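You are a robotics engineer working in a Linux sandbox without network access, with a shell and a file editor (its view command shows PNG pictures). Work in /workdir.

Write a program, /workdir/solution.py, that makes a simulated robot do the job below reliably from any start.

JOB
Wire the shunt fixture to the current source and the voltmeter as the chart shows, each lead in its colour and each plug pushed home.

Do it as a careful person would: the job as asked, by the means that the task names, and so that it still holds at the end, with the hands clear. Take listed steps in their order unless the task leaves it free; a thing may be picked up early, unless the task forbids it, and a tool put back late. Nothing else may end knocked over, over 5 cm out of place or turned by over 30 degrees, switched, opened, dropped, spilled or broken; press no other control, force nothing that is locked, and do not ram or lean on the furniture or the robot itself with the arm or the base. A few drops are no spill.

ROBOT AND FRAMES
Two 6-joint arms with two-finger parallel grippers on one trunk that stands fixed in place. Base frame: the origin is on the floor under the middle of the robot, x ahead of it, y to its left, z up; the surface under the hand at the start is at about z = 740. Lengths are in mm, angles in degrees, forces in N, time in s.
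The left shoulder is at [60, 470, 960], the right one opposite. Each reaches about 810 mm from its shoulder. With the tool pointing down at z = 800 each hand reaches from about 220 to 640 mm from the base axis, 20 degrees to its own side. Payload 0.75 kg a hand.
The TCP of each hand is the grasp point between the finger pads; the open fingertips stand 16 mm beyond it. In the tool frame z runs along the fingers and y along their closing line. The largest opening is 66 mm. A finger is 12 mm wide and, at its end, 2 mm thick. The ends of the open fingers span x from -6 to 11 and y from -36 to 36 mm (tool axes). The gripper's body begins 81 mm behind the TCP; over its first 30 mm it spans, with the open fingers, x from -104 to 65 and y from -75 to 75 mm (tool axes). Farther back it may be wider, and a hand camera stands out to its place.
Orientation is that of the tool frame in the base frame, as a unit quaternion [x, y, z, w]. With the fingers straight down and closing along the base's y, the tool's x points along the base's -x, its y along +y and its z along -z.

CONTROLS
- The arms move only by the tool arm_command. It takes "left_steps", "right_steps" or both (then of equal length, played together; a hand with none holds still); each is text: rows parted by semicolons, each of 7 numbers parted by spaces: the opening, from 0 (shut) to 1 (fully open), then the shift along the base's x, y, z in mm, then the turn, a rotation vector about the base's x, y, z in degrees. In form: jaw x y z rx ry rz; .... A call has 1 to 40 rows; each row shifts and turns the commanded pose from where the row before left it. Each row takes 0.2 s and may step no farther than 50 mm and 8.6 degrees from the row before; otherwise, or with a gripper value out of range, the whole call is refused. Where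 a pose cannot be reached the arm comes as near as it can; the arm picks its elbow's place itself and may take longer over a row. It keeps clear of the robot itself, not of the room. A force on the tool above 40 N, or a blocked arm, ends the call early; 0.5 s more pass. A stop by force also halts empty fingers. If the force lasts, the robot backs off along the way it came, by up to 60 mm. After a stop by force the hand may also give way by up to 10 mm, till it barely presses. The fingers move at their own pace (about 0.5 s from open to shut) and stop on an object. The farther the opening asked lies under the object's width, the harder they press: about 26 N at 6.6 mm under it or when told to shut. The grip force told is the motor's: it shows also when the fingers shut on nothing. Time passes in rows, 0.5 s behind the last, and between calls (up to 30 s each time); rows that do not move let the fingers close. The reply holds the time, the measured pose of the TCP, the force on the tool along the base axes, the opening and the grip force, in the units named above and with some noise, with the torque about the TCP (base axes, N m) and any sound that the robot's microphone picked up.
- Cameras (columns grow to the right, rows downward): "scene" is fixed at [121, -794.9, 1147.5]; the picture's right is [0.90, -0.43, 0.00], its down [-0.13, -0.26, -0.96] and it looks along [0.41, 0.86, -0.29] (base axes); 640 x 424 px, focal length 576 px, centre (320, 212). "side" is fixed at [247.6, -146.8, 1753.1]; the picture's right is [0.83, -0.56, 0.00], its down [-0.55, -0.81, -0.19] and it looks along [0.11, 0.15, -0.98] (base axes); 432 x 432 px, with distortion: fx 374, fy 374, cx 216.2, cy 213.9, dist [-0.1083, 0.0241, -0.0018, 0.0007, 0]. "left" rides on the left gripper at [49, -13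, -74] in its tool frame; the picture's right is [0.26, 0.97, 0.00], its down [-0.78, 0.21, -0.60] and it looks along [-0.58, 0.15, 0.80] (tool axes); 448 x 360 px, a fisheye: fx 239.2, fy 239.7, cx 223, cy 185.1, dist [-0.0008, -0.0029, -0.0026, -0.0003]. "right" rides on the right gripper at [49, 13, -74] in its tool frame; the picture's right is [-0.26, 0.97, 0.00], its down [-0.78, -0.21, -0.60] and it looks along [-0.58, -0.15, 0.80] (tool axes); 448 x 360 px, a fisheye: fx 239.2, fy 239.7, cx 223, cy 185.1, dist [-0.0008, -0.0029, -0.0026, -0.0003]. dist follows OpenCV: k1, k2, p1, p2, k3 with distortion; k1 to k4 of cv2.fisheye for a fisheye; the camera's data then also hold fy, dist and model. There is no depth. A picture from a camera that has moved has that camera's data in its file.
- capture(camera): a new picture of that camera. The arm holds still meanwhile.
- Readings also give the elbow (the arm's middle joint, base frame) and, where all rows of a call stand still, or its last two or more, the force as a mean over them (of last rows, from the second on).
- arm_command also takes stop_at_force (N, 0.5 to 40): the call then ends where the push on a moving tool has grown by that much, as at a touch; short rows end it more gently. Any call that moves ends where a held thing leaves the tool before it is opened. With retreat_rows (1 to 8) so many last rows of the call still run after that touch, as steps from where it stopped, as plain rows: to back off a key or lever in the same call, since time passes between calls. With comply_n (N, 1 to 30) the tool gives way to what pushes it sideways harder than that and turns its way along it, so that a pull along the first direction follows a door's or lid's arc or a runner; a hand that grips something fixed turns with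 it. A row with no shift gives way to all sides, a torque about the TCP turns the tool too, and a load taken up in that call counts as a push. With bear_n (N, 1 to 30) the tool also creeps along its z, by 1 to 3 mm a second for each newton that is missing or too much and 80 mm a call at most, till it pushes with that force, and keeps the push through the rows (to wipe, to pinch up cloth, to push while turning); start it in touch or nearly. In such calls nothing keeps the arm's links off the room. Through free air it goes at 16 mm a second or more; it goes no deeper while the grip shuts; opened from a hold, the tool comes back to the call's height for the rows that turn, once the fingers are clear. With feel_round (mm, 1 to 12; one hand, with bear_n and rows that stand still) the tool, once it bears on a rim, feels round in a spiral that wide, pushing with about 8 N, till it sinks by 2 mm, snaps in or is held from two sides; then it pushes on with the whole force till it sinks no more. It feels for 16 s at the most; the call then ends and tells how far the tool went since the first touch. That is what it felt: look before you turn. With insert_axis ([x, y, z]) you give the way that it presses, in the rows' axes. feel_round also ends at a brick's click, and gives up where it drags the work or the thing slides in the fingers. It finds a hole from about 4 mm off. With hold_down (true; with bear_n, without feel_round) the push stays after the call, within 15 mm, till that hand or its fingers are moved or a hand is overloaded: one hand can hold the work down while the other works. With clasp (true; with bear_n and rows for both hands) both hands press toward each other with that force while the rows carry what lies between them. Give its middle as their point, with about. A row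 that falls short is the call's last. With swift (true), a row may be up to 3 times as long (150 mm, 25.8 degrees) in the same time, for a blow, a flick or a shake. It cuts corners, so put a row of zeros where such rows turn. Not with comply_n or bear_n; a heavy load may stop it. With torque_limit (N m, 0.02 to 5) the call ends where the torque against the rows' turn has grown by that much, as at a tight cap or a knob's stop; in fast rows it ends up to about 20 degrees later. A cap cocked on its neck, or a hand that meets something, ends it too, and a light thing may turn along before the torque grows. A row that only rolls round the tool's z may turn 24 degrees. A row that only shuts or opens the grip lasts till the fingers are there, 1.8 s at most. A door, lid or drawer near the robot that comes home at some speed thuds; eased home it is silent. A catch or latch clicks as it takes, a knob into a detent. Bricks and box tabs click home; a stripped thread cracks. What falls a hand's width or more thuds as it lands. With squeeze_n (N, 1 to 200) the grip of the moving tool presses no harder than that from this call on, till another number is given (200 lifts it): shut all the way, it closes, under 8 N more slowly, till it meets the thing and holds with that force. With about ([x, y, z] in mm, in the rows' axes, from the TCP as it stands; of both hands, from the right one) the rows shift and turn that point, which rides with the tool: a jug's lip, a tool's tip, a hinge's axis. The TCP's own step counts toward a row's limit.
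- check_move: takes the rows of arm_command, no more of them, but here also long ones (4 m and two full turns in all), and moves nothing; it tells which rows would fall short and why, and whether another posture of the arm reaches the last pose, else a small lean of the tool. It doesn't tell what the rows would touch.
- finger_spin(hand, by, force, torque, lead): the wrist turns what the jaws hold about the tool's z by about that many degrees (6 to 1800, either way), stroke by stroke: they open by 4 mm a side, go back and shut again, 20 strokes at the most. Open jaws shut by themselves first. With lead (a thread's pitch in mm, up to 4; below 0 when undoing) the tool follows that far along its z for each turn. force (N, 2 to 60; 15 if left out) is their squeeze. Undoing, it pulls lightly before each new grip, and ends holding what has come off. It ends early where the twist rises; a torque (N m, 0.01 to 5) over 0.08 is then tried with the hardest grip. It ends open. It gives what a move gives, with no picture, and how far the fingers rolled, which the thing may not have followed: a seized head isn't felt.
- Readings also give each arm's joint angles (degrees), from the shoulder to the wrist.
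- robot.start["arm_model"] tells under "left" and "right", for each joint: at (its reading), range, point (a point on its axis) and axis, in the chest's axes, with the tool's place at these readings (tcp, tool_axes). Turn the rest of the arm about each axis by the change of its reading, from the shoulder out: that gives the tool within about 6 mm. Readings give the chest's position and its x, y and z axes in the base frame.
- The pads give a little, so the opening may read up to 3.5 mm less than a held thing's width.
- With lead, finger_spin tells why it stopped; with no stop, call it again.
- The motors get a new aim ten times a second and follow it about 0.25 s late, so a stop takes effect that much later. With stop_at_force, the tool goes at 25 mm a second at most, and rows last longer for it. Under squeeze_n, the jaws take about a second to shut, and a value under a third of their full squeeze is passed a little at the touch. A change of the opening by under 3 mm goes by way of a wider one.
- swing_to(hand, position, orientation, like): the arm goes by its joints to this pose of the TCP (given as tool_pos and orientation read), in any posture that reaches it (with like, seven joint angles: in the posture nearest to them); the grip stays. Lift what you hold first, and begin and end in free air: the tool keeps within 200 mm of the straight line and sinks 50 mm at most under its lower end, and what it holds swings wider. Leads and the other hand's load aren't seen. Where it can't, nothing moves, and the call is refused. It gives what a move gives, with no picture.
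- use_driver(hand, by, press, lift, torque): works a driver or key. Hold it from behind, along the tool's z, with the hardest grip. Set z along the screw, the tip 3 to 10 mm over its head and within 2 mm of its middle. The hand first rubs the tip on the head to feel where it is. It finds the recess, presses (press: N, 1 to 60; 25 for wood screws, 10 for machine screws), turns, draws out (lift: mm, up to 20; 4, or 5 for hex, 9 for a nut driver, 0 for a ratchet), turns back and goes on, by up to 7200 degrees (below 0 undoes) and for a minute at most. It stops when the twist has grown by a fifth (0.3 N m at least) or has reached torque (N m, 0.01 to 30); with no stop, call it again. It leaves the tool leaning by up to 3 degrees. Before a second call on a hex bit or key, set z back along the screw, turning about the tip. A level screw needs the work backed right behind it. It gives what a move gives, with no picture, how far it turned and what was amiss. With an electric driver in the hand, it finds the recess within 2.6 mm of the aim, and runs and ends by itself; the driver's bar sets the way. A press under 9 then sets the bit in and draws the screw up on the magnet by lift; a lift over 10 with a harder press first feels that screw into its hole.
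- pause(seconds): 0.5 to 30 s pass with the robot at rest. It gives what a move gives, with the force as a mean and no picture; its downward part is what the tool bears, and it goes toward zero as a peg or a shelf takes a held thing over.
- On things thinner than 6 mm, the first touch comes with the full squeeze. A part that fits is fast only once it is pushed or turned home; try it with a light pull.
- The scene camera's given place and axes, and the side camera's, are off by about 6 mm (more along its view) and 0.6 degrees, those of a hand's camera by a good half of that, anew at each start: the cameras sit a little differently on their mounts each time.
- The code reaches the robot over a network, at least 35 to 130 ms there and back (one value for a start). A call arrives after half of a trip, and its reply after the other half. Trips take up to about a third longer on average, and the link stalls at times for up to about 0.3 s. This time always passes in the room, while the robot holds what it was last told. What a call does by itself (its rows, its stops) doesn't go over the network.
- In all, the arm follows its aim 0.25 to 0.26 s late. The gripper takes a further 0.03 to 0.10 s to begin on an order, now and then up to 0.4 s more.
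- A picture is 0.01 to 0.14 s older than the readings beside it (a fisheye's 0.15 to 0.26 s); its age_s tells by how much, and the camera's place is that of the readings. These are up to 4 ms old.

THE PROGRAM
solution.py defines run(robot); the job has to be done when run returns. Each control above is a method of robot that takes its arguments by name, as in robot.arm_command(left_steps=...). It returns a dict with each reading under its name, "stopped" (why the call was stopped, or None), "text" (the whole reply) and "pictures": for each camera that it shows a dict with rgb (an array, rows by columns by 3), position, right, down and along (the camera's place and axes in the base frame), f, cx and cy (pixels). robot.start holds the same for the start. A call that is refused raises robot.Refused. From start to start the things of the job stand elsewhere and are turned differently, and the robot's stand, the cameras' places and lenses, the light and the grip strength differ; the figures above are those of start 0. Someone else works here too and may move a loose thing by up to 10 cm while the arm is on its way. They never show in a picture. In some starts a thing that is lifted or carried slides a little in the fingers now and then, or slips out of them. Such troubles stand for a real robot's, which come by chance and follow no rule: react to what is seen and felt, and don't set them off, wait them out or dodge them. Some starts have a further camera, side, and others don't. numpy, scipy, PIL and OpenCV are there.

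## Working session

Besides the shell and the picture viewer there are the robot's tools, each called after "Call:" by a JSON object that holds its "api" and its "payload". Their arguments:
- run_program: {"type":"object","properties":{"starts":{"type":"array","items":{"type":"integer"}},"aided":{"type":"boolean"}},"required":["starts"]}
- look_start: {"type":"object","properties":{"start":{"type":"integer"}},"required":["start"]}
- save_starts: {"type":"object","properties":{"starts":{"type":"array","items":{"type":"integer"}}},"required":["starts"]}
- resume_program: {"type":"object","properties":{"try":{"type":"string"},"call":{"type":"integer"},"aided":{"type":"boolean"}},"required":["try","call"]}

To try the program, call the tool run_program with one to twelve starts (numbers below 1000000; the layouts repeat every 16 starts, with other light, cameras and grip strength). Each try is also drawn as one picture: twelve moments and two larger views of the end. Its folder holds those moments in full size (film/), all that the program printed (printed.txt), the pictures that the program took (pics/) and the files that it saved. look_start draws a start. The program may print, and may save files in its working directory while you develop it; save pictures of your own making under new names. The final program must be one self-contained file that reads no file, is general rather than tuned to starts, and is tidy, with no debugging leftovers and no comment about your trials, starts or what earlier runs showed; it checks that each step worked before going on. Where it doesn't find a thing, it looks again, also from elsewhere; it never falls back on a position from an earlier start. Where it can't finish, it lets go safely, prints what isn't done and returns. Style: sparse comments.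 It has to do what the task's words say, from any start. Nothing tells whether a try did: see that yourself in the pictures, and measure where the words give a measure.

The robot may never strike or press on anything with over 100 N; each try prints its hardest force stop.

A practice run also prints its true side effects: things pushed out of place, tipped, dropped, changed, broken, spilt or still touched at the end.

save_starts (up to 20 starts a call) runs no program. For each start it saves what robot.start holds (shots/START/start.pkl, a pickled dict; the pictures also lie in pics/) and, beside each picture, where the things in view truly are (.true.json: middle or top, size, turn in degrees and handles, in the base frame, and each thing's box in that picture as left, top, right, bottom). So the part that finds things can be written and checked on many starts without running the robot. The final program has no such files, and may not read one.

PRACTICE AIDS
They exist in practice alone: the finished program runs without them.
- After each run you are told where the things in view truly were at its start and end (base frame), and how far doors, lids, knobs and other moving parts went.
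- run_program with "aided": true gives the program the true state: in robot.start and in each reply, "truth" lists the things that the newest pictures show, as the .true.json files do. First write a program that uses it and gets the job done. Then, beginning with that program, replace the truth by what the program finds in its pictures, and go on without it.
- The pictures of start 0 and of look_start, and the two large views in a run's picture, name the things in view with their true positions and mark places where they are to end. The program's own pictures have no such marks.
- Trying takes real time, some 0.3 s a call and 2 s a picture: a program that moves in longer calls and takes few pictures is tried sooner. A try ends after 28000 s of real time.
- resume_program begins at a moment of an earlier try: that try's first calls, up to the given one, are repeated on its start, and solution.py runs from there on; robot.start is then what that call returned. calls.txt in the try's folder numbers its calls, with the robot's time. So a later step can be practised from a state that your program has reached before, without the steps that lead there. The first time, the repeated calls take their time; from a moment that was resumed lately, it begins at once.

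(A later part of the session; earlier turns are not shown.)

```bash
cd /workdir && cat src/e_job.py
```

```text
LEAN = tool_axes(18)
GRASP = np.array([4., 0, -11.8, 0, 0])
HAND = np.vstack(finger_solids(26, 1) + finger_solids(26, -1)
                 + [lattice(np.linspace(-104, 65, 22), np.linspace(-75, 75, 16), [-81])])
FINGERTIPS = np.vstack([lattice(np.linspace(-1.2 - .36 * d, 8.4 + .2 * d, 4), np.linspace(-1, 1, 9) * (13.4 + .42 * d),
                                [FINGER_END - d]) for d in range(0, 55, 6)])
LYING, CARRIED = TABLE + RADIUS, TABLE + 62
BODY_GAP, LEAD_GAP, CABLE_GAP = (9, 13), (1.2, 13), (1.2, 4.5)
# Rolls of the hand to try: the largest roll, and the room to keep (arm's slack, joints' range, gap to the boxes).
ROOMY, FAIR, SCANT = (24, 8, 4), (14, 8, 4), (8, 8, 4)
TABLE_ROLLS, SOCKET_ROLLS = ((6, ROOMY), (12, FAIR)), ((10, ROOMY), (22, FAIR), (26, SCANT))
TIGHT_ROLLS = (26, (14, 6, 2)), (26, (8, 4, -2))
STANCES = (4, 0), (8, 0), (4, 20), (21, 0), (35, 0), (50, 0), (65, 0), (4, 40), (35, 40), (65, 40)
# Stages of a push: the depth that the pin is aimed at, and the force that is added.
PUSH = ((4, 1), (8, 4.5), (12, 7.5), (14, 9.5), (14, 11), (14, 12.5), (14, 14), (14, 16))


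def hand_pose(centre, yaw, roll, held):
    """The tool's pose that puts a plug level at centre; held is the plug's x as seen from the upright hand."""
    R = turn(UP * yaw) @ turn([roll, 0, 0]) @ turn([0, held[4], 0]) @ turn(UP * -held[3])
    return centre - R @ held[:3], R @ LEAN


def table_grasp(roll, across=0., opening=22., pitch=0.):
    """The grasp of a place on the table that just sets the lower fingertip down."""
    lower = opening / 2 + 2.4 - np.sign(roll) * across
    return np.array([0, across, GRASP[2] - lower * abs(np.sin(np.radians(roll))), 0, -pitch])


def behind(plug, distance):
    return plug - distance * np.r_[heading(*plug[3:]), 0, 0]


def skewed(place, angle):
    """A place turned toward the instruments by up to angle, as the closing fingers will turn the lead."""
    return place - [0, 0, 0, np.clip(place[3], -angle, angle), 0]


def cable_between(a, b):
    """Roughly where the cable between two plugs runs, as seen from above."""
    t = np.linspace(0, 1, 60)[:, None]
    weights = [1, 3, 3, 1] * t ** np.arange(4) * (1 - t) ** np.arange(4)[::-1]
    for bow in range(60, 330, 5):
        path = weights @ np.array([behind(a, NECK), behind(a, bow), behind(b, bow), behind(b, NECK)])[:, :2]
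        if np.linalg.norm(np.diff(path, axis=0), axis=1).sum() > CABLE_LENGTH:
            break
    return path


class Bench:
    def __init__(self, robot):
        self.arms = [Arm(robot, side) for side in ('left', 'right')]
        self.boxes = instruments()
        self.box_of = {name: box for box in self.boxes for name in box.sockets}
        self.wired, self.snapped, self.checked, self.bad_grasps, self.maps = set(), set(), set(), [], []
        self.attempts, self.snags, self.fished, self.reseats = (collections.Counter() for _ in range(4))
        self.arm, self.socket, self.held, self.outline, self.prepared = self.arms[0], None, None, 0., False

    # Getting about

    def use(self, arm):
        """Park the other arm."""
        if self.arm is not arm:
            self.park(self.arm)
            self.arm = arm

    @staticmethod
    def rise(arm, height):
        p, R = arm.pose
        if p[2] < height - 5:
            arm.move(np.r_[p[:2], height], R)

    @property
    def front(self):
        """The x of the nearest corner of any instrument."""
        return min(box.solid()[:, 0].min() for box in self.boxes) if self.prepared else 460.

    def travel(self, arm, p, R, height):
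        """Go across the bench at a height, and never sideways close along the instruments.

        A plug that comes up inside the loop of a wired lead first goes forward, so that the loop slides off its neck.
        """
        self.rise(arm, height)
        (at, axes), limit = arm.pose, self.front - (26 if self.held is None else TIP + self.held[0] + 44)
        stops = [(np.r_[limit, place[1:]], turned) for place, turned in ((at, axes), (p, R))
                 if abs(p[1] - at[1]) > 20 and place[0] > limit + 3]
        if self.held is None:
            for stop in stops:
                arm.step(*stop)
            return arm.move(p, R)
        if any(self.beyond_loop(name, at[1], p[1]) > 20 for name in self.wired if MATE[name] in self.wired):
            ahead = (np.r_[x, at[1:]] for x in np.arange(limit, at[0] + 15, -12))
            stops = [(place, R) for place in ahead if self.fits(arm, place, R, SCANT)][:1] + stops
            say('FORWARD', stops[0][0] - at if stops else None, p - at)  #D
        self.carry(arm, stops + [(p, R)])

    def carry(self, arm, stops):
        """Go in short steps, and all the way back if a caught cable drags on the soft arm."""
        way, arm.strain = [arm.pose], arm.strain * (arm.drag > 7)
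        drags = []  #D
        for p, R in stops:
            at, axes = way[-1]
            twist = turn_of(R @ axes.T)
            count = int(max(np.linalg.norm(p - at) / 25, np.linalg.norm(twist) / 15)) + 1
            for share in np.arange(1, count + 1) / count:
                way.append((at + share * (p - at), turn(share * twist) @ axes))
                arm.step(*way[-1])
                drags.append(round(arm.drag))  #D
                if arm.drag > min(15 + 8 * self.snags[self.socket], 40):
                    say('SNAG', drags)  #D
                    self.snags[self.socket] += 1
                    for pose in way[-2::-1]:
                        arm.step(*pose)
                    raise Setback(f'the {COLOUR[self.socket]} lead is caught on the way')
        say('carry', drags)  #D

    def park(self, arm):
        self.rise(arm, TABLE + 90)
        arm.opening = OPEN
        self.travel(arm, np.array([300, 280 * arm.sign, TABLE + 210]), tool_axes(), TABLE + 90)

    def view(self, arm, p, R):
        self.use(arm)
        self.rise(arm, TABLE + 75)
        arm.opening = OPEN
        self.travel(arm, np.array(p, float), R, TABLE + 75)
        return arm.look()

    def overview(self, x, y):
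        arm = self.arm if abs(y) < 70 else self.arms[int(y < 0)]
        return self.view(arm, [x, y, TABLE + 187], tool_axes(20))

    def fits(self, arm, p, R, room=FAIR):
        return not any(box.holds(p + HAND @ R.T, room[2]) for box in self.boxes) and arm.chain.reaches(p, R, *room[:2])

    def roll_for(self, arm, centre, yaw, held, choices=SOCKET_ROLLS + TIGHT_ROLLS):
        """The least roll that brings a plug there within the arm's reach, or None."""
        for limit, room in choices:
            for roll in sorted(np.arange(-limit, limit + 1, 2.), key=abs):
                if abs(yaw) < 140 and self.fits(arm, *hand_pose(centre, yaw, roll, held), room):
                    return roll
        return None

    def roll_on_table(self, arm, place, pitch=0.):
        return self.roll_for(arm, np.r_[place[:2], LYING], place[3], table_grasp(0, pitch=pitch), TABLE_ROLLS)

    def socket_rolls(self, name):
        """The arms that reach a socket, each with its roll; a tight fit counts only if there is no other."""
        centre, yaw = self.home(name), self.box_of[name].yaw
        for choices in (SOCKET_ROLLS, TIGHT_ROLLS):
            rolls = {arm: roll for arm in self.arms
                     if (roll := self.roll_for(arm, centre, yaw, GRASP, choices)) is not None}
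            if rolls:
                break
        return rolls

    def stance(self, arm, plug):
        """How the arm reaches down at a lying plug: how far behind its middle, how skewed and how rolled; or None."""
        for back, skew in STANCES:
            roll = self.roll_on_table(arm, skewed(behind(plug, back), skew))
            if roll is not None:
                return back, skew, roll
        return None

    def from_plugs(self, points, names):
        """Places of points as seen from the plugs in these sockets, x counted from just behind their necks."""
        places = [(points - self.home(name)) @ self.box_of[name].axes + [NECK + 8, 0, 0] for name in names]
        return np.reshape(places, (-1, 3)).T

    def blocked(self, p, R, names):
        x, y, z = self.from_plugs(p + FINGERTIPS @ R.T, names)
        return np.any((x > 0) & (np.hypot(y, z) < RADIUS + 1))

    def overhang(self, plug, names):
        """How far a lying plug reaches in under the plugs in these sockets."""
        x, y, _ = self.from_plugs(plug[:3] + np.outer([-BODY, 0, BODY, TIP], heading(plug[3])), names)
        return x[np.abs(y) < 15].max(initial=0)

    def beyond_loop(self, name, start, end):
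        """How far a way across the bench, from y = start to y = end, leads out of the loop of a wired lead."""
        right, left = sorted(self.home(other)[1] for other in (name, MATE[name]))
        return max(right - end, end - left, 0) * (right - 20 < start < left + 20)

    def home(self, name):
        box = self.box_of[name]
        return box.socket(name) - SEATED * box.axes[:, 0]

    def seat(self, name):
        return np.r_[self.home(name), self.box_of[name].yaw, 0]

    # Finding the instruments and the leads

    def prepare(self):
        """Calibrate each hand's camera on its fingers, then the arms on the instruments' fronts."""
        for arm in self.arms:
            self.park(arm)
        for arm in self.arms:
            nominal = arm.mount
            for x, y, pitch in ((290, 60, -30), (300, 150, -22), (330, 0, -35), (290, 60, -15)):
                self.view(arm, [x, y * arm.sign, TABLE + 90], tool_axes(pitch))
                nominal.rgb = arm.mount.rgb
                arm.mount, quality = fit_mount(nominal, arm.gap)
                say('mount', arm.side, arm.mount.p - nominal.p, turn_of(arm.mount.R @ nominal.R.T), quality)  #D
                if quality > .85:
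                    break
        sightings, missing = [], list(self.boxes)
        for y in (-150, 0, 150, 75, -75, 225, -225):
            camera = self.overview(320, y)
            seen, match, box = max(((*box.search(camera, (-7, 0, 7), (-6, 0, 6)), box) for box in missing),
                                   key=second)
            say('find', box.title, y, match)  #D
            box.place(camera, seen)
            if match > .8 and all(np.linalg.norm(box.origin - other.origin) > 100 for _, _, other, _ in sightings):
                sightings.append((self.arm, self.arm.q, box, seen))
                missing.remove(box)
            if not missing:
                break
        else:
            raise Setback('an instrument was not found')
        ordered = sorted(self.boxes, key=lambda box: box.origin[1])
        for arm in self.arms:
            for box in ordered[::-arm.sign][:2]:
                for back, across, height, yaw, roll in ((95, 35, 70, -10, 0), (120, -25, 85, 10, -10)):
                    p = box.origin + box.axes @ [-back, across * arm.sign, height]
                    R = tool_axes(28, box.yaw + yaw * arm.sign, roll * arm.sign)
                    if not self.fits(arm, p, R):
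                        continue
                    camera = self.view(arm, p, R)
                    seen, match = box.align(box.relative(camera), 15, 6)
                    if match < .85:
                        seen, match = box.search(camera, box.yaw + np.array([-7, 0, 7]), (-6, 0, 6))
                    say('sighting', box.title, match, seen.p - box.relative(camera).p)  #D
                    if match > .85:
                        sightings.append((arm, arm.q, box, box.align(seen, 30, 10, blurs=[.7])[0]))
                        misfit = calibrate(self.arms, self.boxes, sightings)
        self.prepared = True
        say('calibrated', misfit, [arm.offset for arm in self.arms], [(box.origin, box.yaw) for box in self.boxes])  #D

    def wired_plugs(self):
        return [solid for name in self.wired
                for solid in plug_solids(self.home(name), self.box_of[name].axes[:, 0], 12)]

    def sight(self, box, camera):
        """Bring a box's place up to date; give the camera's pose in its frame, or None if it isn't made out."""
        def align():
            return box.align(box.relative(camera.without(self.wired_plugs())), 3, .8, slide=8)

        before, (seen, match) = (box.origin, box.yaw), align()
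        match0 = match  #D
        if match < .8:
            box.place(camera, box.search(camera, box.yaw + np.arange(-21, 22, 7), [0])[0])
            seen, match = max((seen, match), align(), key=second)
        box.place(camera, seen)
        say('sight', box.title, round(match0, 2), round(match, 2), box.origin - before[0], round(box.yaw - before[1], 1))  #D
        if match > .72 and np.linalg.norm(box.origin - before[0]) < (130 if match > .78 else 15):
            return camera.at(seen.p, seen.R)
        box.origin, box.yaw = before
        return None

    def tabletop(self, camera):
        return camera.without([box.solid() for box in self.boxes] + self.wired_plugs())

    def survey(self):
        """Views of the table from before each instrument and then, while more are asked for, from elsewhere."""
        cameras = []
        for box in sorted(self.boxes, key=lambda box: -self.arm.sign * box.origin[1]):
            for x, aside in ((320, 0), (285, 25), (320, -50)):
                cameras.append(self.overview(x, box.origin[1] + aside))
                if self.sight(box, cameras[-1]):
                    break
        yield cameras
        yield [self.overview(270, y) for y in (110, -110)]
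        yield [self.view(self.arms[int(y < 0)], [x - 140, y, TABLE + 90], tool_axes(35))
               for x, y, _ in sorted((box.origin for box in self.boxes), key=lambda origin: origin[1])]
        yield [self.overview(330, y) for y in (260, -260)]

    def loose_plugs(self):
        """The plugs still on the table, by the socket that each is to go to."""
        wanted = {colour: [name for name in names if name not in self.wired] for colour, names in CHART.items()}
        found, self.maps = {colour: [] for colour in CHART}, []
        for cameras in self.survey():
            sides = [box.origin[1] + k * (box.width / 2 + 40) for box in self.boxes for k in (-1, 1)]
            for camera in cameras:
                self.maps.append(TableMap(self.tabletop(camera), (380, 0), (160, 350)))
                for colour in filter(wanted.get, CHART):
                    found[colour] = distinct(found[colour] + [(x, quality - .3 * (not min(sides) < x[1] < max(sides)))
                                                              for x, quality in self.maps[-1].plugs(colour)])
            if all(sum(quality > .55 for _, quality in found[colour]) >= len(wanted[colour]) for colour in CHART):
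                break
        say('loose', compare(found, wanted))  #D
        plugs = {}
        for colour, names in wanted.items():
            ends = sorted((x for x, quality in found[colour][:len(names)] if quality > .35), key=lambda x: x[1])
            if len(ends) == 1:
                names = [min(names, key=lambda name: abs(self.home(name)[1] - ends[0][1]))]
            plugs.update(zip(sorted(names, key=lambda name: self.home(name)[1]), ends))
< truncated lines 297-518 >
...held[0] < BODY

    def pick(self, arm, plug, colour):
        """Take a lying plug by its body if that is free and in reach, or else by its neck or cable."""
        plug, table = self.hover(arm, plug, colour)
        places = [(behind(plug, back), back, RADIUS, .012 * abs(back - GRASP[0])) for back in (4, 0, 8)]
        places += [(place, 21 + 5 * i, CABLE_RADIUS if i > 1 else NECK_RADII[i], 2 + .05 * i)
                   for i, place in enumerate(table.trace(plug, colour)[:12])]
        return self.take(arm, table, places, colour)

    def cable_before(self, name, plug):
        """A top view and a cable's last stretch in it, followed from its plug or else from its wired end."""
        start, steps = (self.seat(MATE[name]), 74) if plug is None else (plug, 24)
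        tables = [table.joined(self.maps) for table in self.maps]
        table, path = max(((table, table.trace(start, COLOUR[name], steps)) for table in tables),
                          key=lambda fit: fit[0].painted(fit[1], COLOUR[name]).sum())
        if plug is not None:
            return table, zip(path[8:], 61 + 5 * np.arange(17))
        path[:, 3] = path[:, 3] % 360 - 180
        return table, zip(path[:49:-1], 50 + 5 * np.arange(25))

    def fish(self, name, plug):
        """Draw the loose plug of a half-wired lead into the open by its cable."""
        colour, options, wish = COLOUR[name], [], (90, 130, 60)[self.fished[name] % 3]
        self.fished[name] += 1
        table, stretch = self.cable_before(name, plug)
        for place, back in stretch:
            cost = abs(back - wish) / 40 + abs(place[3]) / 90 + table.clearance(place, colour, CABLE_RADIUS)[0]
            shows = table.painted(place[None], colour)[0] > .5
            for arm, skew in itertools.product(self.arms, (0, 40) if shows else ()):
                grip = skewed(place, skew)
                roll = self.roll_on_table(arm, grip)
                if roll is not None and not self.blocked(*hand_pose(grip[:3], grip[3], roll, GRASP), self.wired):
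                    options.append((cost + abs(roll) / 12 + skew / 20, arm, place, back))
        if not options:
            raise Setback(f'the {colour} cable cannot be followed')
        _, arm, place, back = min(options, key=first)
        say('FISH', name, arm.side, place, back)  #D
        table = self.top_view(arm, behind(place, -GRASP[0]))
        path = table.trace(behind(place, -46), colour, doubt=19)[:12]
        places = [(x, min(back - 25 + 5 * i, 130), CABLE_RADIUS, 0) for i, x in enumerate(path) if back + 5 * i > 60]
        self.take(arm, table, places, colour)
        self.put_down()

    def inspect(self, camera, colour, fresh):
        """Bring the plug's place between the fingers up to date; give the camera in the upright hand's frame."""
        arm = self.arm
        if not BODY_GAP[0] < arm.gap < BODY_GAP[1]:
            raise Setback(f'the {colour} plug slipped')
        finder = PlugFinder(camera.at(LEAN @ arm.mount.p, LEAN @ arm.mount.R), colour)
        expected = self.held * [1, 0, 1, 0, 1]
        held, quality = finder.refine(self.held, expected, (1.5, .5, .7, 1.5, 2))
        say('held', held, round(quality, 2))  #D
        if fresh or quality < .75 * self.outline:
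            changes = lattice(np.arange(-8, 8.1), [-.7, 0, .7], np.arange(-2, 2.1), [0], np.arange(-15, 15.1, 3))
            other, self.outline = finder.refine(finder.search(expected, changes), expected, (4, .5, .9, 1.5, 6))
            say('held fresh', other, round(self.outline, 2))  #D
            if self.outline > quality + (-.03 if fresh else .1):
                held, quality = other, self.outline
            elif fresh:
                self.outline = quality
        if quality > .3:
            self.held = held
        elif fresh or quality < .12:
            raise Setback(f'the {colour} plug cannot be made out in the hand')
        return finder.camera

    def plug_in_hand(self):
        p, R = self.arm.pose
        centre, axis = plug_pose(self.held)
        return p + R @ LEAN.T @ centre, R @ LEAN.T @ axis

    def pin_from(self, mouth, box):
        centre, axis = self.plug_in_hand()
        return (centre + TIP * axis - mouth) @ box.axes

    def let_go(self, opening):
        """Open the fingers and draw them up past the plug."""
        arm, self.held = self.arm, None
        arm.grip(opening)
        p, R = arm.pose
        arm.step(p + R @ LEAN.T @ [0, 0, 20], R)
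        self.rise(arm, TABLE + 75)

    def lay(self, spot):
        arm = self.arm
        roll = self.roll_on_table(arm, behind(spot, self.held[0])) or 0.
        p, R = hand_pose(np.r_[behind(spot, self.held[0])[:2], LYING], spot[3], roll, table_grasp(roll, opening=14))
        self.travel(arm, p + (CARRIED - LYING) * UP, R, CARRIED - self.held[2])
        for height in (28, 12):
            arm.step(p + height * UP, R)
        arm.press(p, R)
        say('lay', spot, roll, arm.pose[0] - p, arm.gap)  #D
        arm.ease_off()
        self.let_go(19)

    def approach(self, name):
        """Bring the pin just before its socket by sight; give the mouth and the roll, or None if it stays off."""
        arm, box, colour = self.arm, self.box_of[name], COLOUR[name]
        mouth, roll = box.socket(name), None
        for count, (distance, height) in enumerate([(85, 15), (28, 0), (12, 0), (4, 0), (4, 0), (4, 0)]):
            if count < 2:
                roll = self.roll_for(arm, self.home(name), box.yaw, self.held)
            if roll is None or not -18 < self.held[4] < 14:
                raise Setback(f'the {colour} plug cannot be brought to {name} in this grasp')
            p, R = hand_pose(mouth - (TIP + distance) * box.axes[:, 0] + height * UP, box.yaw, roll, self.held)
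            if count == 0:
                self.travel(arm, np.r_[p[:2], max(p[2], arm.pose[0][2])], R, p[2] - 15)
            elif arm.step(p, R) > 8 and count > 1:
                raise Setback(f'the {colour} lead is caught')
            camera = arm.look()
            self.inspect(camera, colour, fresh=count == 0)
            camera = camera.without(plug_solids(*self.plug_in_hand(), tail=40) + self.wired_plugs(), 3)
            shifts = [box.socket(name) - mouth] + [np.zeros(3)] * (count == 1)
            guesses = [box.relative(camera.nudged(np.r_[shift, 0, 0, 0])) for shift in shifts]
            seen, match = max((box.align(guess, 3, .7, slide=3 * (count < 2)) for guess in guesses), key=second)
            if match > (.72 if count else .85):
                mouth = camera.p + camera.R @ seen.R.T @ ([0, box.sockets[name], SOCKET_HEIGHT] - seen.p)
            elif count == 1 and match < .55:
                raise Setback(f'socket {name} is not where it was')
            say('approach', distance, 'roll', roll, 'match %.2f' % match, 'miss', self.pin_from(mouth, box), 'mouth', mouth - box.socket(name), truth(name))  #D
            if count > 2 and np.hypot(*self.pin_from(mouth, box)[1:]) < 2.5:
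                return mouth, roll
        return None

    def push(self, name, mouth, roll, stages):
        """Press the plug along the socket's axis, giving the soft joints the lead that the force takes up.

        Tell whether the pin went in.
        """
        arm, box = self.arm, self.box_of[name]
        inward, arm.heard = box.axes[:, 0], ''
        self.snapped.discard(name)
        for depth, force in stages:
            goal = arm.joints(*hand_pose(mouth + (depth - TIP) * inward, box.yaw, roll, self.held))
            jacobian = arm.chain.forward(goal)[2]
            play = np.clip(np.linalg.solve(jacobian, np.r_[inward, 0, 0, 0]) / .02, -1, 1) * arm.PLAY
            give = np.degrees(jacobian[:3].T @ inward) / 1000 / arm.STIFFNESS
            arm.command(goal + play + give * force)
            reached, *aside = self.pin_from(mouth, box)
            missed = depth > 4 and (reached < 5 or np.hypot(*aside) > 5)
            say('push', depth, force, self.pin_from(mouth, box), truth(name), arm.heard)  #D
            if 'snap' in arm.heard or reached > 18 or missed:
                break
        arm.command(arm.q)
        if 'snap' in arm.heard:
            self.snapped.add(name)
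        return name in self.snapped or not missed

    def plug_in(self, name):
        arm, box = self.arm, self.box_of[name]
        for _ in range(3):
            aimed = self.approach(name)
            if aimed and self.push(name, *aimed, PUSH[:-2]):
                break
            say('REDO')  #D
            p, R = arm.pose
            arm.move(p - 30 * box.axes[:, 0], R)
        else:
            raise Setback(f'the pin does not enter socket {name}')
        self.wired.add(name)
        self.reseats[name] = 0
        self.let_go(22)
        self.secure(name)

    def check(self, arm, name):
        """How far a plug stands out of its socket, or None if it is not to be seen there."""
        box = self.box_of[name]
        for aside in (0, 14, -14):
            centre = self.home(name) + box.axes @ [-12 - abs(aside), aside, 48]
            roll = self.roll_for(arm, centre, box.yaw, GRASP)
            seen = roll is not None and self.sight(box, self.view(arm, *hand_pose(centre, box.yaw, roll, GRASP)))
            if seen:
                finder = PlugFinder(seen, COLOUR[name])
                home = np.array([-SEATED, box.sockets[name], SOCKET_HEIGHT, 0, 0])
                x = finder.search(home, lattice(np.arange(-12, 2.1, .5), [-.5, 0, .5], [0], [0], [0]))
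                x, quality = finder.refine(x, home, (10, .4, .2, 1, .5))
                say('check', name, x - home, round(quality, 2), truth(name))  #D
                if quality > .3:
                    return home[0] - x[0]
        return None

    def secure(self, name):
        """Make sure that a socket holds its plug and that it is home."""
        box, rolls = self.box_of[name], self.socket_rolls(name)
        arm = self.arm if self.arm in rolls else min(rolls, key=lambda other: abs(rolls[other]), default=self.arm)
        while True:
            out = self.check(arm, name)
            if out is None:
                self.wired.discard(name)
                raise Setback(f'there is no {COLOUR[name]} plug in socket {name}')
            sure = name in self.snapped or self.reseats[name] > 1
            if (sure and out < 2.3) or (self.reseats[name] and out < 1.2):
                return
            if self.reseats[name] > 4 or not rolls:
                raise Setback(f'the plug in socket {name} does not go home')
            self.reseats[name] += 1
            say('RESEAT', name)  #D
            arm = min(rolls, key=lambda other: abs(rolls[other]) + 6 * (other is not arm))
            if arm is not self.arm:
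                out = self.check(arm, name) or out
            self.use(arm)
            p, R = hand_pose(self.home(name) - out * box.axes[:, 0], box.yaw, rolls[arm], GRASP)
            self.grasp(arm, p, R, 22, GRASP[0])
            self.held, self.checked = GRASP, set()
            try:
                self.push(name, box.socket(name), rolls[arm], PUSH[2:])
            finally:
                self.let_go(22)

    def put_down(self, plug=None, at_free_spot=True):
        """Lay what is held close to where it is, and tell the place; plug is where it lay."""
        arm = self.arm
        p, R = arm.pose
        if p[0] > self.front - 70:
            arm.move(np.r_[self.front - 80, p[1:]], R)
        centre, axis = self.plug_in_hand()
        spot = np.r_[centre[:2], LYING, bearing(axis), 0]
        if at_free_spot:
            spot = self.free_spot(spot if plug is None else plug, arm, arm, spot)
        self.lay(spot)
        return spot

    def recover(self):
        """Lay down what is in the hand, then lift the hand and draw it back from the instruments."""
        arm = self.arm
        for at_free_spot in (True, False):
            if self.held is not None and arm.gap > LEAD_GAP[0] and arm.pose[0][2] > TABLE + 32:
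                with contextlib.suppress(Setback):
                    self.put_down(at_free_spot=at_free_spot)
        with contextlib.suppress(Setback):
            if arm.opening < 40:
                self.let_go(max(arm.opening, 19))
        with contextlib.suppress(Setback):
            p, R = arm.pose
            arm.move(np.array([min(p[0], self.front - 70), p[1], max(p[2], TABLE + 100)]), R)

    def wire_next(self):
        plugs = self.loose_plugs()
        for name in (MATE[other] for other in sorted(self.wired) if MATE[other] not in self.wired):
            stranded = name not in plugs or not any(self.stance(arm, plugs[name]) for arm in self.arms)
            stubborn = self.attempts[name] > 3 * self.fished[name] + 2
            if (stranded or stubborn) and (self.fished[name] < 3 or len(plugs) < 2):
                self.socket = name
                return self.fish(name, plugs.get(name))
        name, picker, setter = self.choose(plugs)
        plug, self.socket = plugs[name], name
        say('=====', name, plug, picker.side, setter.side)  #D
        self.attempts[name] += 1
        for _ in range(5):
            if not self.pick(picker, plug, COLOUR[name]):
                plug = self.put_down(plug)
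            elif picker is setter:
                return self.plug_in(name)
            else:
                plug, picker = self.free_spot(plug, picker, setter), setter
                self.lay(plug)
        raise Setback(f'the {COLOUR[name]} plug cannot be got free')

    def check_all(self):
        """Go along the sockets until every plug is found home with none touched since."""
        while unchecked := self.wired - self.checked:
            name = min(unchecked, key=lambda name: self.home(name)[1])
            self.secure(name)
            self.checked.add(name)

    def work(self):
        """Wire and check everything; give the sockets that are not done."""
        most, fruitless = 0, 0
        while fruitless < 14:
            most, fruitless = (len(self.wired), 0) if len(self.wired) > most else (most, fruitless + 1)
            try:
                if not self.prepared:
                    self.prepare()
                elif len(self.wired) < len(COLOUR):
                    self.checked.clear()
                    self.wire_next()
                else:
                    self.check_all()
                    say('DONE')  #D
                    break
            except Setback as setback:
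                print('Trying again:', setback)
                say('SETBACK', setback)  #D
                self.recover()
        for arm in self.arms:
            with contextlib.suppress(Setback):
                self.park(arm)
        return [name for name in COLOUR if name not in (self.checked if len(self.wired) == len(COLOUR) else self.wired)]


def run(robot):
    missing = Bench(robot).work()
    print('Not done: ' + ', '.join(f'the {COLOUR[name]} plug in {name}' for name in missing) if missing
          else 'All eight plugs are home.')
```

```bash
cd /workdir && sed -n 295,520p src/e_job.py
```

```text
                names = [min(names, key=lambda name: abs(self.home(name)[1] - ends[0][1]))]
            plugs.update(zip(sorted(names, key=lambda name: self.home(name)[1]), ends))
        return plugs

    # Planning

    def choose(self, plugs):
        """The socket to wire next, the arm that picks its plug up and the arm that plugs it in.

        The order is sought that least buries the plugs still to come under wired plugs and their cables. A lead is
        finished before the next is begun, since lifting a lead from under a loose one throws that one about.
        """
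        def travel(name):
            return self.home(name)[1] - plugs[name][1]

        def end(name, wired):
            if name in wired:
                return self.seat(name)
            pivot = 50 * np.tanh(travel(MATE[name]) / 80) if MATE[name] in wired - self.wired else 0
            return plugs[name] - [0, 0, 0, pivot, 0]

        def of_lead(name, wired):
            return wired & {name, MATE[name]}

        @functools.cache
        def hindrance(name, own, other, others):
            """How much the wired plug other, with its cable, is in the way of a plug."""
            plug = end(name, own)
            cost = 6. * self.blocked(*hand_pose(plug[:3], plug[3], 0, GRASP), [other])
            cost += self.overhang(plug, [other]) > 0
            if MATE[other] in others or MATE[other] in plugs:
                path = cable_between(end(other, others), end(MATE[other], others))
                spread = 11 + .12 * np.linalg.norm(path[:, None] - path[[0, -1]], axis=-1).min(1)
                body = plug[:2] + np.outer([-14, 0, 14], heading(plug[3])[:2])
                near = np.exp(-.5 * (np.linalg.norm(path - body[:, None], axis=-1) / spread) ** 2)
                cost += 5 * near.max(1).mean() / len(others)
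            if MATE[other] in others:
                cost += 2 * np.tanh(self.beyond_loop(other, plug[1], self.home(name)[1]) / 80)
            return cost

        @functools.cache
        def ways(name, own):
            options, mate = [], MATE[name]
            stances = {arm: self.stance(arm, end(name, own)) for arm in self.arms}
            rolls, cost = self.socket_rolls(name), 0.
            if mate in plugs and mate not in own:
                crosses = 0 < (plugs[mate][1] - plugs[name][1]) / travel(name) < 1
                cost = 5 * np.exp(-(travel(name) / 60) ** 2) + 2 * crosses
            for picker, setter in itertools.product(self.arms, rolls):
                if stances[picker]:
                    back, skew, roll = stances[picker]
                    effort = min(back - GRASP[0], 17) / 3 + back / 50 + skew / 6 + abs(roll) / 24
                    options.append((cost + effort + (rolls[setter] / 15) ** 2, picker, setter))
            return options

        @functools.cache
        def plan(wired):
            options = []
            for name in sorted(plugs.keys() - wired):
                own = of_lead(name, wired)
                cost = plan(wired | {name})[0] - 100 + sum(hindrance(name, own, other, of_lead(other, wired))
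                                                           for other in wired - own)
                cost += 8 * any(MATE[other] in plugs and MATE[other] not in wired for other in wired - own)
                if wired == self.wired:
                    cost += 3 * max(self.attempts[name] - 1, 0)
                options += [(cost + effort + (picker is not setter) * (1 + .35 * len(wired)), name, picker, setter)
                            for effort, picker, setter in ways(name, own)]
            return min(options, key=first, default=(0, None, None, None))

        _, name, picker, setter = plan(frozenset(self.wired))
        w, text = frozenset(self.wired), []  #D
        while plan(w)[1]:  #D
            c, n, a, b = plan(w); w = w | {n}; text.append('%s(%s%s %.1f)' % (n, a.side[0], b.side[0], c - plan(w)[0] + 100))  #D
        say('plan', *text)  #D
        if name is None:
            raise Setback('no plug is in sight and within reach')
        return name, picker, setter

    def free_spot(self, plug, picker, setter, near=None):
        """A free place on the table, in reach of both arms and of the lead, for the plug that was at plug."""
        table, name = self.maps[0], self.socket
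        s, r = table.around(table.shown(plug))
        own = np.where((np.abs(s) < 35) & (np.abs(r) < 10), 1, .6)
        seen = sum(other.seen for other in self.maps)
        taken = sum(other.taken - own * other.paint[COLOUR[name]] for other in self.maps)
        taken = blur(np.where(seen, taken / np.maximum(seen, 1), .1).astype(np.float32), 4)
        footprint, spots = lattice(np.arange(-30, 49, 6.), np.arange(-18, 19, 6.), [0]), []
        facing = 0 if near is None else np.clip(near[3], -30, 30)
        for x, y, yaw in lattice(np.arange(322, self.front - (72 if self.wired else 50), 8.), np.arange(-240, 241, 6.),
                                 facing + np.array([-15, 0, 15])):
            centre = np.array([x, y, LYING])
            if MATE[name] in self.wired and np.linalg.norm(centre - self.home(MATE[name])) > .75 * CABLE_LENGTH:
                continue
            give, take = (arm.chain.slack(*hand_pose(centre, yaw, roll * arm.sign, GRASP))
                          for arm, roll in ((picker, -8), (setter, 0)))
            if give > 16 and take > 16:
                crowd = sample(taken, (centre - table.corner + footprint @ turn(UP * -yaw))[:, 1::-1]).mean()
                detour = (abs(y - self.home(name)[1]) / 250 if near is None
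                          else np.hypot((x - near[0]) / 2, y - near[1]) / 22)
                spots.append((22 * crowd + detour - min(take, 50) / 50 - x / 200 + abs(yaw - facing) / 100, x, y, yaw))
        for cost, x, y, yaw in sorted(spots):
            spot = np.array([x, y, LYING, yaw, 0])
            if all(self.roll_on_table(arm, behind(spot, GRASP[0])) is not None for arm in (picker, setter)):
                say('spot', spot, round(cost, 2), near)  #D
                return spot
        raise Setback('there is no place to lay the plug')

    # Handling a plug

    def top_view(self, arm, place):
        """A close look at a place on the table with the hand along it, or None if it is out of reach."""
        stance = self.stance(arm, place)
        if not stance:
            return None
        self.use(arm)
        arm.opening = 40
        x, y, _, yaw, _ = skewed(behind(place, stance[0]), stance[1])
        p, R = hand_pose(np.array([x, y, LYING + 52]), yaw, stance[2], table_grasp(0))
        if np.linalg.norm(p - arm.pose[0]) > 25:
            self.travel(arm, p + 28 * UP, R, TABLE + 90)
        arm.move(p, R)
        return TableMap(self.tabletop(arm.look()), place[:2].round(), (90, 90))

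    def hover(self, arm, plug, colour):
        """Look closely at a lying plug, if need be from either side too; give its pose and the top view."""
        askew = [0, 35, -35]
        for _ in range(5):
            table = self.top_view(arm, plug + [0, 0, 0, askew[0], 0])
            near = [(np.linalg.norm(x[:2] - plug[:2]) - 40 * quality, x)
                    for x, quality in (table.plugs(colour, [plug]) if table else []) if quality > .42]
            say('hover', plug, askew[0], [np.r_[x, (np.linalg.norm(x[:2] - plug[:2]) - d) / 40].round(2).tolist() for d, x in near])  #D
            if near:
                plug, before = min(near, key=first)[1], plug
                if np.linalg.norm(plug[:2] - before[:2]) < 14 and heading(plug[3]) @ heading(before[3]) > .95:
                    return plug, table
            elif not (askew := askew[1:]):
                break
        raise Setback(f'the {colour} plug is not where it was, or out of reach')

    def best_grasp(self, arm, table, places, colour):
        """Choose among places on a lead, each given as pose, distance from the plug's middle, radius and cost."""
        options = []
        for place, back, radius, cost in places:
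            crowd, left, right = table.clearance(place, colour, radius)
            cost += crowd + sum(1.5 * np.exp(-((place[:2] - bad) ** 2).sum() / 50) for bad in self.bad_grasps)
            cost += (back > BODY) * 3 * (1 - table.painted(place[None], colour)[0])
            options += [(cost + skew / 14, skewed(place, skew), back, left + .16 * skew, right + .16 * skew)
                        for skew in {min(abs(place[3]), angle) for angle in (0, 20, 40)} if cost < 5]
        for cost, place, back, left, right in sorted(options, key=first):
            centre = np.r_[place[:2], max(LYING, place[2] - 4)]
            for pitch in (place[4] - np.clip(place[4], -12, 3), 0):
                roll = self.roll_on_table(arm, place, pitch)
                if roll is None:
                    continue
                across, raised = (right - left) / 2, place[2] - centre[2]
                held = table_grasp(roll, across, left + right, pitch)
                p, R = hand_pose(centre, place[3], roll, held)
                if not self.blocked(p, R, self.wired):
                    landing = table.landing(place, colour) if back < BODY else None
                    say('grasp', 'cost %.2f' % cost, 'yaw %.0f/%.0f' % (place[3], places[0][0][3]), 'back', back, 'roll', roll, 'room %.1f %.1f' % (left, right), 'pitch %.0f' % pitch, 'landing', landing)  #D
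                    wedge = () if landing is None else (across + landing, 2 * RADIUS + max(raised, 0))
                    held = np.r_[back, 0, held[2] + raised, 0, place[4] - pitch]
                    return place, held, (p, R, left + right, back, *wedge)
        raise Setback(f'the fingers cannot get at the {colour} lead')

    @staticmethod
    def grasp(arm, p, R, opening, back, aside=0., low=17.):
        """Take hold of a lead, back from its plug's middle.

        Over a plug the fingers come down shut, so that they part the cables overhead. A cable may lie on others, so
        there they come down open, and try higher up if they get nothing.
        """
        thin, thick = BODY_GAP if back < BODY else LEAD_GAP if back < NECK + 8 else CABLE_GAP
        arm.grip(1 if back < BODY else opening)
        for height in sorted({42, 28, 17, low}, reverse=True):
            arm.step(p + R @ LEAN.T @ [-height / 2, aside, height], R)
        say('over', arm.pose[0] - p - R @ LEAN.T @ [-low / 2, aside, low])  #D
        arm.grip(opening)
        if abs(aside) > 1:
            arm.step(p + R @ LEAN.T @ [-low / 2, 0, low], R)
        arm.press(p - .7 * UP, R)
        high = arm.pose[0][2] - p[2]
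        if high > 1.5:
            arm.press(p - (.7 + min(high, 4)) * UP, R)
        high = arm.pose[0][2] - p[2]
        say('down', arm.pose[0] - p, arm.gap)  #D
        arm.ease_off()
        if high > 3.5 and back < BODY:
            raise Setback('something lies in the way of the fingers')
        arm.grip(0)
        say('grip', arm.pose[0] - p, arm.gap)  #D
        for height in (10, 20):
            if back > BODY and arm.gap < thin:
                arm.grip(opening)
                arm.step(p + R @ LEAN.T @ [-height / 2, 0, height], R)
                arm.grip(0)
                say('grip', arm.pose[0] - p, arm.gap)  #D
        if not thin < arm.gap < thick:
            raise Setback('the fingers did not close on the lead alone')

    def take(self, arm, table, places, colour):
        """Draw a lead out from under what lies over it and lift it; tell whether its plug is in hand, and alone."""
        place, held, grasp = self.best_grasp(arm, table, places, colour)
        self.bad_grasps.append(place[:2])
        self.grasp(arm, *grasp)
        self.held, arm.strain, (p, R) = held, np.zeros(6), arm.pose
        draw = -min(TIP + held[0] + 6, 60) * heading(place[3])
        draw[0] -= min(self.overhang(behind(place, -held[0]) + np.r_[draw, 0, 0], self.wired), 40)
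        for end in (p + share * draw + 6 * UP for share in (1, .5)):
            if self.fits(arm, end, R, SCANT) and not self.blocked(end, R, self.wired):
                self.carry(arm, [(p + 3 * UP, R), (end, R)])
                break
        else:  #D
            say('NOSLIDE')  #D
        self.rise(arm, CARRIED - held[2])
        if arm.gap < LEAD_GAP[0]:
            raise Setback(f'the {colour} lead slipped out')
        if held[0] < BODY:
            cover = overlaid(self.inspect(arm.look(), colour, fresh=True), colour, self.held)
            say('cover', cover, 'TRAPPED' * int(cover > 11))  #D
            if cover > 11 and self.attempts[self.socket] < 3:
                return False
        self.bad_grasps.pop()
        return held[0] < BODY

    def pick(self, arm, plug, colour):
```

```bash
cd /workdir && cat src/a_base.py src/d_arm.py
```

```text
"""Wire the shunt fixture to the current source and the voltmeter.

Units are mm, degrees and N. All seeing is done with the two hand cameras.
"""
import collections
import contextlib
import copy
import functools
import itertools
import operator

import cv2
import numpy as np
from scipy.ndimage import map_coordinates
from scipy.optimize import least_squares
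from scipy.spatial.transform import Rotation

CHART = {'red': ('PLUS', 'A'), 'blue': ('C', 'COM'), 'yellow': ('B', 'VOLTS'), 'black': ('MINUS', 'D')}
COLOUR = {name: colour for colour, names in CHART.items() for name in names}
MATE = {name: other for names in CHART.values() for name, other in (names, names[::-1])}
TABLE, OPEN = 740., 66.
UP = np.array([0., 0., 1.])
first, second = operator.itemgetter(0), operator.itemgetter(1)

# A plug along its axis, from the middle of its body: half length, radius, neck, pin and cable.
BODY, RADIUS = 15.3, 5.93
NECK, NECK_RADII = 25.5, (4.35, 2.85)
TIP, PIN_RADIUS, CABLE_RADIUS = 30.2, 1.9, 1.9
SEATED, CABLE_LENGTH = 16.3, 355.


def unit(v):
    return v / np.linalg.norm(v, axis=-1, keepdims=True)


def turn(vector):
    return Rotation.from_rotvec(vector, degrees=True).as_matrix()


def turn_of(matrix):
    return Rotation.from_matrix(matrix).as_rotvec(degrees=True)


def heading(yaw, pitch=0.):
    y, p = np.radians(yaw), np.radians(pitch)
    return np.stack([np.cos(y) * np.cos(p), np.sin(y) * np.cos(p), np.sin(p) + 0 * y], -1)


def bearing(v):
    return np.degrees(np.arctan2(v[1], v[0]))


def tool_axes(pitch=0., yaw=0., roll=0.):
    """Fingers down, leaning forward by pitch and to the left by roll."""
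    return Rotation.from_euler('ZXY', [yaw, roll, -pitch], degrees=True).as_matrix() @ np.diag([-1., 1., -1.])


def lattice(*axes):
    return np.stack(np.meshgrid(*axes, indexing='ij'), -1).reshape(-1, len(axes))


def blur(image, sigma):
    return cv2.GaussianBlur(image, (0, 0), sigma)


def sample(image, pixels):
    return map_coordinates(image, [pixels[..., 1], pixels[..., 0]], order=1, mode='nearest')


def grow(mask, pixels):
    return cv2.dilate(mask.astype(np.uint8), np.ones((2 * pixels + 1,) * 2, np.uint8)) > 0


class Camera:
    """A fisheye picture and the pose (p, R) it was taken from; clear marks the pixels of use."""

    def __init__(self, picture):
        self.rgb = np.asarray(picture['rgb'], np.float32) / 255
        self.p = np.array(picture['position'], float)
        self.R = Rotation.from_matrix(np.array([picture[k] for k in ('right', 'down', 'along')]).T).as_matrix()
        self.focal = np.array([picture['f'], picture['fy']])
        self.centre = np.array([picture['cx'], picture['cy']])
        self.dist = picture['dist']
        v, u = np.indices(self.rgb.shape[:2])
        self.clear = np.hypot(u - picture['cx'], v - picture['cy']) < 1.015 * picture['f']

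    def at(self, p, R):
        other = copy.copy(self)
        other.p, other.R = p, R
        return other

    def nudged(self, x):
        return self.at(self.p + x[:3], turn(x[3:]) @ self.R)

    def project(self, points):
        v = (np.asarray(points, float) - self.p) @ self.R
        r = np.hypot(v[..., 0], v[..., 1]) + 1e-9
        angle = np.arctan2(r, v[..., 2])
        angle = angle * np.polyval([*self.dist[3::-1], 1], angle ** 2)
        return v[..., :2] * (angle / r)[..., None] * self.focal + self.centre

    def unwarp(self, points):
        """The colours at a grid of points in space, and where they are to be seen."""
        uv = self.project(points).astype(np.float32)
        seen = cv2.remap(self.clear.astype(np.float32), uv, None, cv2.INTER_LINEAR) > .99
        return cv2.remap(self.rgb, uv, None, cv2.INTER_LINEAR), seen

    def silhouette(self, solids):
        """Mask of convex solids, each given by points."""
        mask = np.zeros(self.clear.shape, np.uint8)
        for points in solids:
            uv = np.clip(self.project(points).reshape(-1, 2), -2000, 2000)
            cv2.fillConvexPoly(mask, cv2.convexHull(uv.round().astype(np.int32)), 1)
        return mask > 0

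    def without(self, solids, margin=2):
        other = copy.copy(self)
        other.clear = self.clear & ~grow(self.silhouette(solids), margin)
        return other


# Sections of a finger: distance from its end, front x, back x, and y beyond half the gap
# (inner front, inner back, outer).
FINGER = np.array([[0, -1.2, 8.4, 0, 0, 2.4], [25, -10.3, 13.5, 2.5, 2.5, 12.9], [44, -17, 17.3, 4.4, 5.9, 21],
                   [50.5, -18.7, 16.5, 4.8, 7.3, 30], [58, -21, 24, 5.4, 6.1, 31], [69, -23.7, 26, 6.3, 11, 29],
                   [76, -22.3, 18, 6, 12, 30], [110, -47, 18, -27, 6, 33]])
FINGER_END = 16.


def finger_solids(gap, side):
    corners = np.stack([np.c_[FINGER[:, i], side * (gap / 2 + FINGER[:, j]), FINGER_END - FINGER[:, 0]]
                        for i, j in ((1, 3), (2, 4), (2, 5), (1, 5))], 1)
    rings = np.concatenate([corners, (corners + np.roll(corners, 1, 1)) / 2], 1)
    return [np.vstack(pair) for pair in zip(rings, rings[1:])]


def fit_mount(camera, gap):
    """Correct a camera's pose in the tool frame by the outline of the open fingers; also tell the fit's quality."""
    points, normals = [], []
    for side in (-1, 1):
        front, back, end = np.linspace(3, 58, 14), np.linspace(3, 46, 14), np.linspace(.3, 6.9, 6)
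        for edge, outward in (
                (np.c_[-1.2 - .364 * front, side * (gap / 2 + .1 * front), FINGER_END - front], [-1, 0, 0]),
                (np.c_[8.4 + .203 * back, side * (gap / 2 + 2.4 + .419 * back), FINGER_END - back], [1, side, 0]),
                (np.c_[end, np.full(6, side * (gap / 2 + .1)), np.full(6, FINGER_END)], [0, 0, 1])):
            uv = camera.project(edge)
            normal = unit(np.gradient(uv, axis=0))[:, ::-1] * [1, -1]
            points.append(edge)
            normals.append(normal * np.sign(((camera.project(edge + np.multiply(outward, .3)) - uv) * normal).sum()))
    points, normals = np.vstack(points), np.vstack(normals)
    grey = camera.rgb.mean(2)
    shifts = lattice(*[np.arange(-10, 10.1, .7)] * 2, np.arange(-21, 21.1, 1.5)) @ camera.R.T
    uv, soft = camera.project(points - shifts[:, None]), blur(np.sqrt(grey), 1.5)
    contrast = np.clip(sample(soft, uv + 2 * normals) - sample(soft, uv - 2 * normals), -.1, .2)
    x, grey = np.r_[shifts[contrast.mean(1).argmax()], 0, 0, 0], blur(grey, .8)
    for reach in (5, 3, 2):
        steps = np.arange(-reach, reach + .01, .1)
        uv = camera.nudged(x).project(points)[:, None] + steps[:, None] * normals[:, None]
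        slope = sample(grey, uv + .8 * normals[:, None]) - sample(grey, uv - .8 * normals[:, None])
        found, weight = uv[np.arange(len(uv)), slope.argmax(1)], np.clip(slope.max(1) / .08, 0, 1)

        def misfit(x):
            return ((camera.nudged(x).project(points) - found) * normals).sum(1)

        x = least_squares(lambda x: np.r_[misfit(x) * weight, x * [.1, .1, .1, 1, 1, 1]], x,
                          loss='soft_l1', f_scale=.4).x
    return camera.nudged(x), np.mean(weight * (np.abs(misfit(x)) < .6))


class Setback(Exception):
    """A step did not work; the job goes on from a fresh look."""


class Chain:
    """Kinematics of an arm's six moving joints."""
    USED = [0, 1, 3, 4, 5, 6]

    def __init__(self, start, side):
        model = start['arm_model'][side]
        chest, axes = np.array(start['chest position']), np.array(start['chest axes'])
        self.zero, self.range = (np.array(model[k], float)[self.USED] for k in ('at', 'range'))
        self.points = chest + np.array(model['point'])[self.USED] @ axes
        self.axes = unit(np.array(model['axis'])[self.USED] @ axes)
        self.tcp = chest + np.array(model['tcp']) @ axes
        self.tool = Rotation.from_matrix((np.array(model['tool_axes']) @ axes).T).as_matrix()

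    def forward(self, q):
        """Position, axes and Jacobian (per degree) of the tool."""
        R, t, points, axes = np.eye(3), np.zeros(3), [], []
        for point, axis, step in zip(self.points, self.axes, turn(self.axes * (q - self.zero)[:, None])):
            points.append(R @ point + t)
            axes.append(R @ axis)
            R, t = R @ step, t + R @ (point - step @ point)
        p, axes = R @ self.tcp + t, np.array(axes)
        return p, R @ self.tool, np.hstack([np.radians(np.cross(axes, p - points)), axes]).T

    def inverse(self, p, R, q):
        for _ in range(40):
            at, axes, jacobian = self.forward(q)
            step = np.linalg.solve(jacobian, np.r_[p - at, turn_of(R @ axes.T)])
            q = q + step * min(1, 15 / (np.abs(step).max() + 1e-9))
            if np.abs(step).max() < 1e-3:
                break
        return q

    def slack(self, p, R):
        """How far the arm is from being stretched straight, with the tool there."""
        shoulder, elbow, wrist = self.points[[1, 2, 4]]
        length = np.linalg.norm(elbow - shoulder) + np.linalg.norm(wrist - elbow)
        return length - np.linalg.norm(p + R @ self.tool.T @ (wrist - self.tcp) - shoulder, axis=-1)

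    def reaches(self, p, R, slack, margin):
        if self.slack(p, R) < slack:
            return False
        q = self.inverse(p, R, self.zero)
        return np.linalg.norm(self.forward(q)[0] - p) < 1 and np.all((q[:, None] - self.range) * [1, -1] > margin)


class Arm:
    """An arm whose true joint angles are its readings q plus offset; aim is what it was last told."""
    PLAY = np.array([.16, .94, .45, .12, .18, .1])
    STIFFNESS = np.array([1.25, 5, 3, 1, 2.2, .17])

    def __init__(self, robot, side):
        self.robot, self.side, self.sign = robot, side, 1 if side == 'left' else -1
        self.chain = Chain(robot.start, side)
        self.offset, self.strain, self.opening, self.heard = np.zeros(6), np.zeros(6), OPEN, ''
        self.read(robot.start)
        self.aim = self.q
        camera, (p, R) = Camera(robot.start['pictures'][side]), self.pose
        self.mount = camera.at(R.T @ (camera.p - p), R.T @ camera.R)

    def read(self, reply):
        p, quaternion, angles, self.gap = (reply[f'{self.side}_{name}'] for name in
                                           ('tool_pos', 'orientation', 'joint angles', 'finger_gap'))
        self.q = self.chain.inverse(p, Rotation.from_quat(quaternion).as_matrix(), np.array(angles)[Chain.USED])
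        self.force = np.array(reply.get(self.side + '_mean force', reply[self.side + '_wrist_force']))  #D

    @property
    def pose(self):
        return self.chain.forward(self.q + self.offset)[:2]

    def joints(self, p, R):
        q = self.chain.inverse(p, R, self.q + self.offset)
        if np.linalg.norm(self.chain.forward(q)[0] - p) > 1:
            raise Setback(f'a pose is beyond the reach of the {self.side} arm')
        return q - self.offset

    def command(self, aim, ease=(.25, .12, .05, 0)):
        """Go straight to a new aim, slowing down by the shares in ease."""
        (a, A, _), (b, B, _) = self.chain.forward(self.aim), self.chain.forward(aim)
        shift, twist = b - a, turn_of(B @ A.T)
        count = int(max(np.linalg.norm(shift) / 30, np.linalg.norm(twist) / 8)) + 1
        shares = np.r_[np.ones(count), ease] / (count + sum(ease))
        text = '; '.join(' '.join(f'{value:.4f}' for value in (self.opening / OPEN, *share * shift, *share * twist))
                         for share in shares)
        try:
            reply = self.robot.arm_command(**{self.side + '_steps': text})
        except self.robot.Refused as refusal:
            raise Setback(f'a move of the {self.side} arm was refused: {refusal}') from None
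        self.read(reply)
        self.aim = aim
        self.heard += reply.get('heard') or ''
        if reply.get('heard'):  #D
            say('heard', reply['heard'])  #D
        if reply['stopped']:
            self.aim = self.q
            raise Setback(f"the {self.side} arm was stopped: {reply['stopped']}")

    def press(self, p, R):
        """One straight move, aimed beyond its goal by the joints' play, which is returned."""
        (at, axes), goal = self.pose, self.joints(p, R)
        way = np.linalg.solve(self.chain.forward(goal)[2], np.r_[p - at, turn_of(R @ axes.T)])
        lag, play = self.aim - self.q, np.sign(way) * self.PLAY
        self.command(goal + lag + np.clip(np.abs(way) / .12, 0, 1) * (play - lag))
        return play

    def ease_off(self):
        self.command(self.q + np.clip(self.aim - self.q, -.6 * self.PLAY, .6 * self.PLAY))

    def step(self, p, R):
        """Like press, in free air: what the arm lags beyond the play is its strain, and stays made up for."""
        before = self.q
        play = self.press(p, R)
        lag = self.aim - self.q
        play = np.where(np.abs(self.q - before) > .2, play, np.clip(lag, -self.PLAY, self.PLAY))
        self.aim, self.strain = self.q + play, self.strain + lag - play
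        return np.linalg.norm(self.pose[0] - p)

    @property
    def drag(self):
        """How far the strain holds the tool back, seen from above."""
        return np.linalg.norm(self.chain.forward(self.q)[2][:2] @ self.strain)

    def move(self, p, R):
        start, miss = self.pose, self.step(p, R)
        if miss > 12:  #D
            say('MOVE miss', self.pose[0] - p)  #D
        if miss > 9 and self.step(p, R) > 20:
            self.step(*start)
            raise Setback(f'something holds the {self.side} arm back')

    def grip(self, opening):
        self.opening = opening
        self.command(self.aim, ease=(0, 0))

    def camera_at(self, q):
        p, R, _ = self.chain.forward(q + self.offset)
        return self.mount.at(p + R @ self.mount.p, R @ self.mount.R)

    def look(self):
        picture = Camera(self.robot.capture(camera=self.side)['pictures'][self.side])
        self.mount.rgb = picture.rgb
        fingers = finger_solids(self.gap, 1) + finger_solids(self.gap, -1)
        camera = self.camera_at(self.q)
        camera.clear = self.mount.without(fingers).clear
        return camera


def calibrate(arms, boxes, sightings):
    """Solve for the joints' offsets and the boxes' places from (arm, q, box, camera in the box's frame)."""
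    spread, middle = np.tile([1.2, .5, .9, 2.6, 1.8, 3.6], 2), UP * 50

    def misfit(x):
        for arm, offset in zip(arms, x[:12].reshape(2, 6)):
            arm.offset = offset
        for box, place in zip(boxes, x[12:].reshape(-1, 3)):
            box.origin, box.yaw = np.r_[place[:2], TABLE], place[2]
        rows = [x[:12] / spread / 2]
        for arm, q, box, seen in sightings:
            camera = box.relative(arm.camera_at(q))
            R, noise = camera.R @ seen.R.T, np.linalg.norm(seen.p - middle) / 400
            rows += [(camera.p + R @ (middle - seen.p) - middle) / noise, turn_of(R) / (.7 * noise)]
        return np.concatenate(rows)

    guess = np.concatenate([arm.offset for arm in arms] + [[*box.origin[:2], box.yaw] for box in boxes])
    return np.abs(misfit(least_squares(misfit, guess, loss='soft_l1').x)[12:]).reshape(-1, 6).max(1)
```

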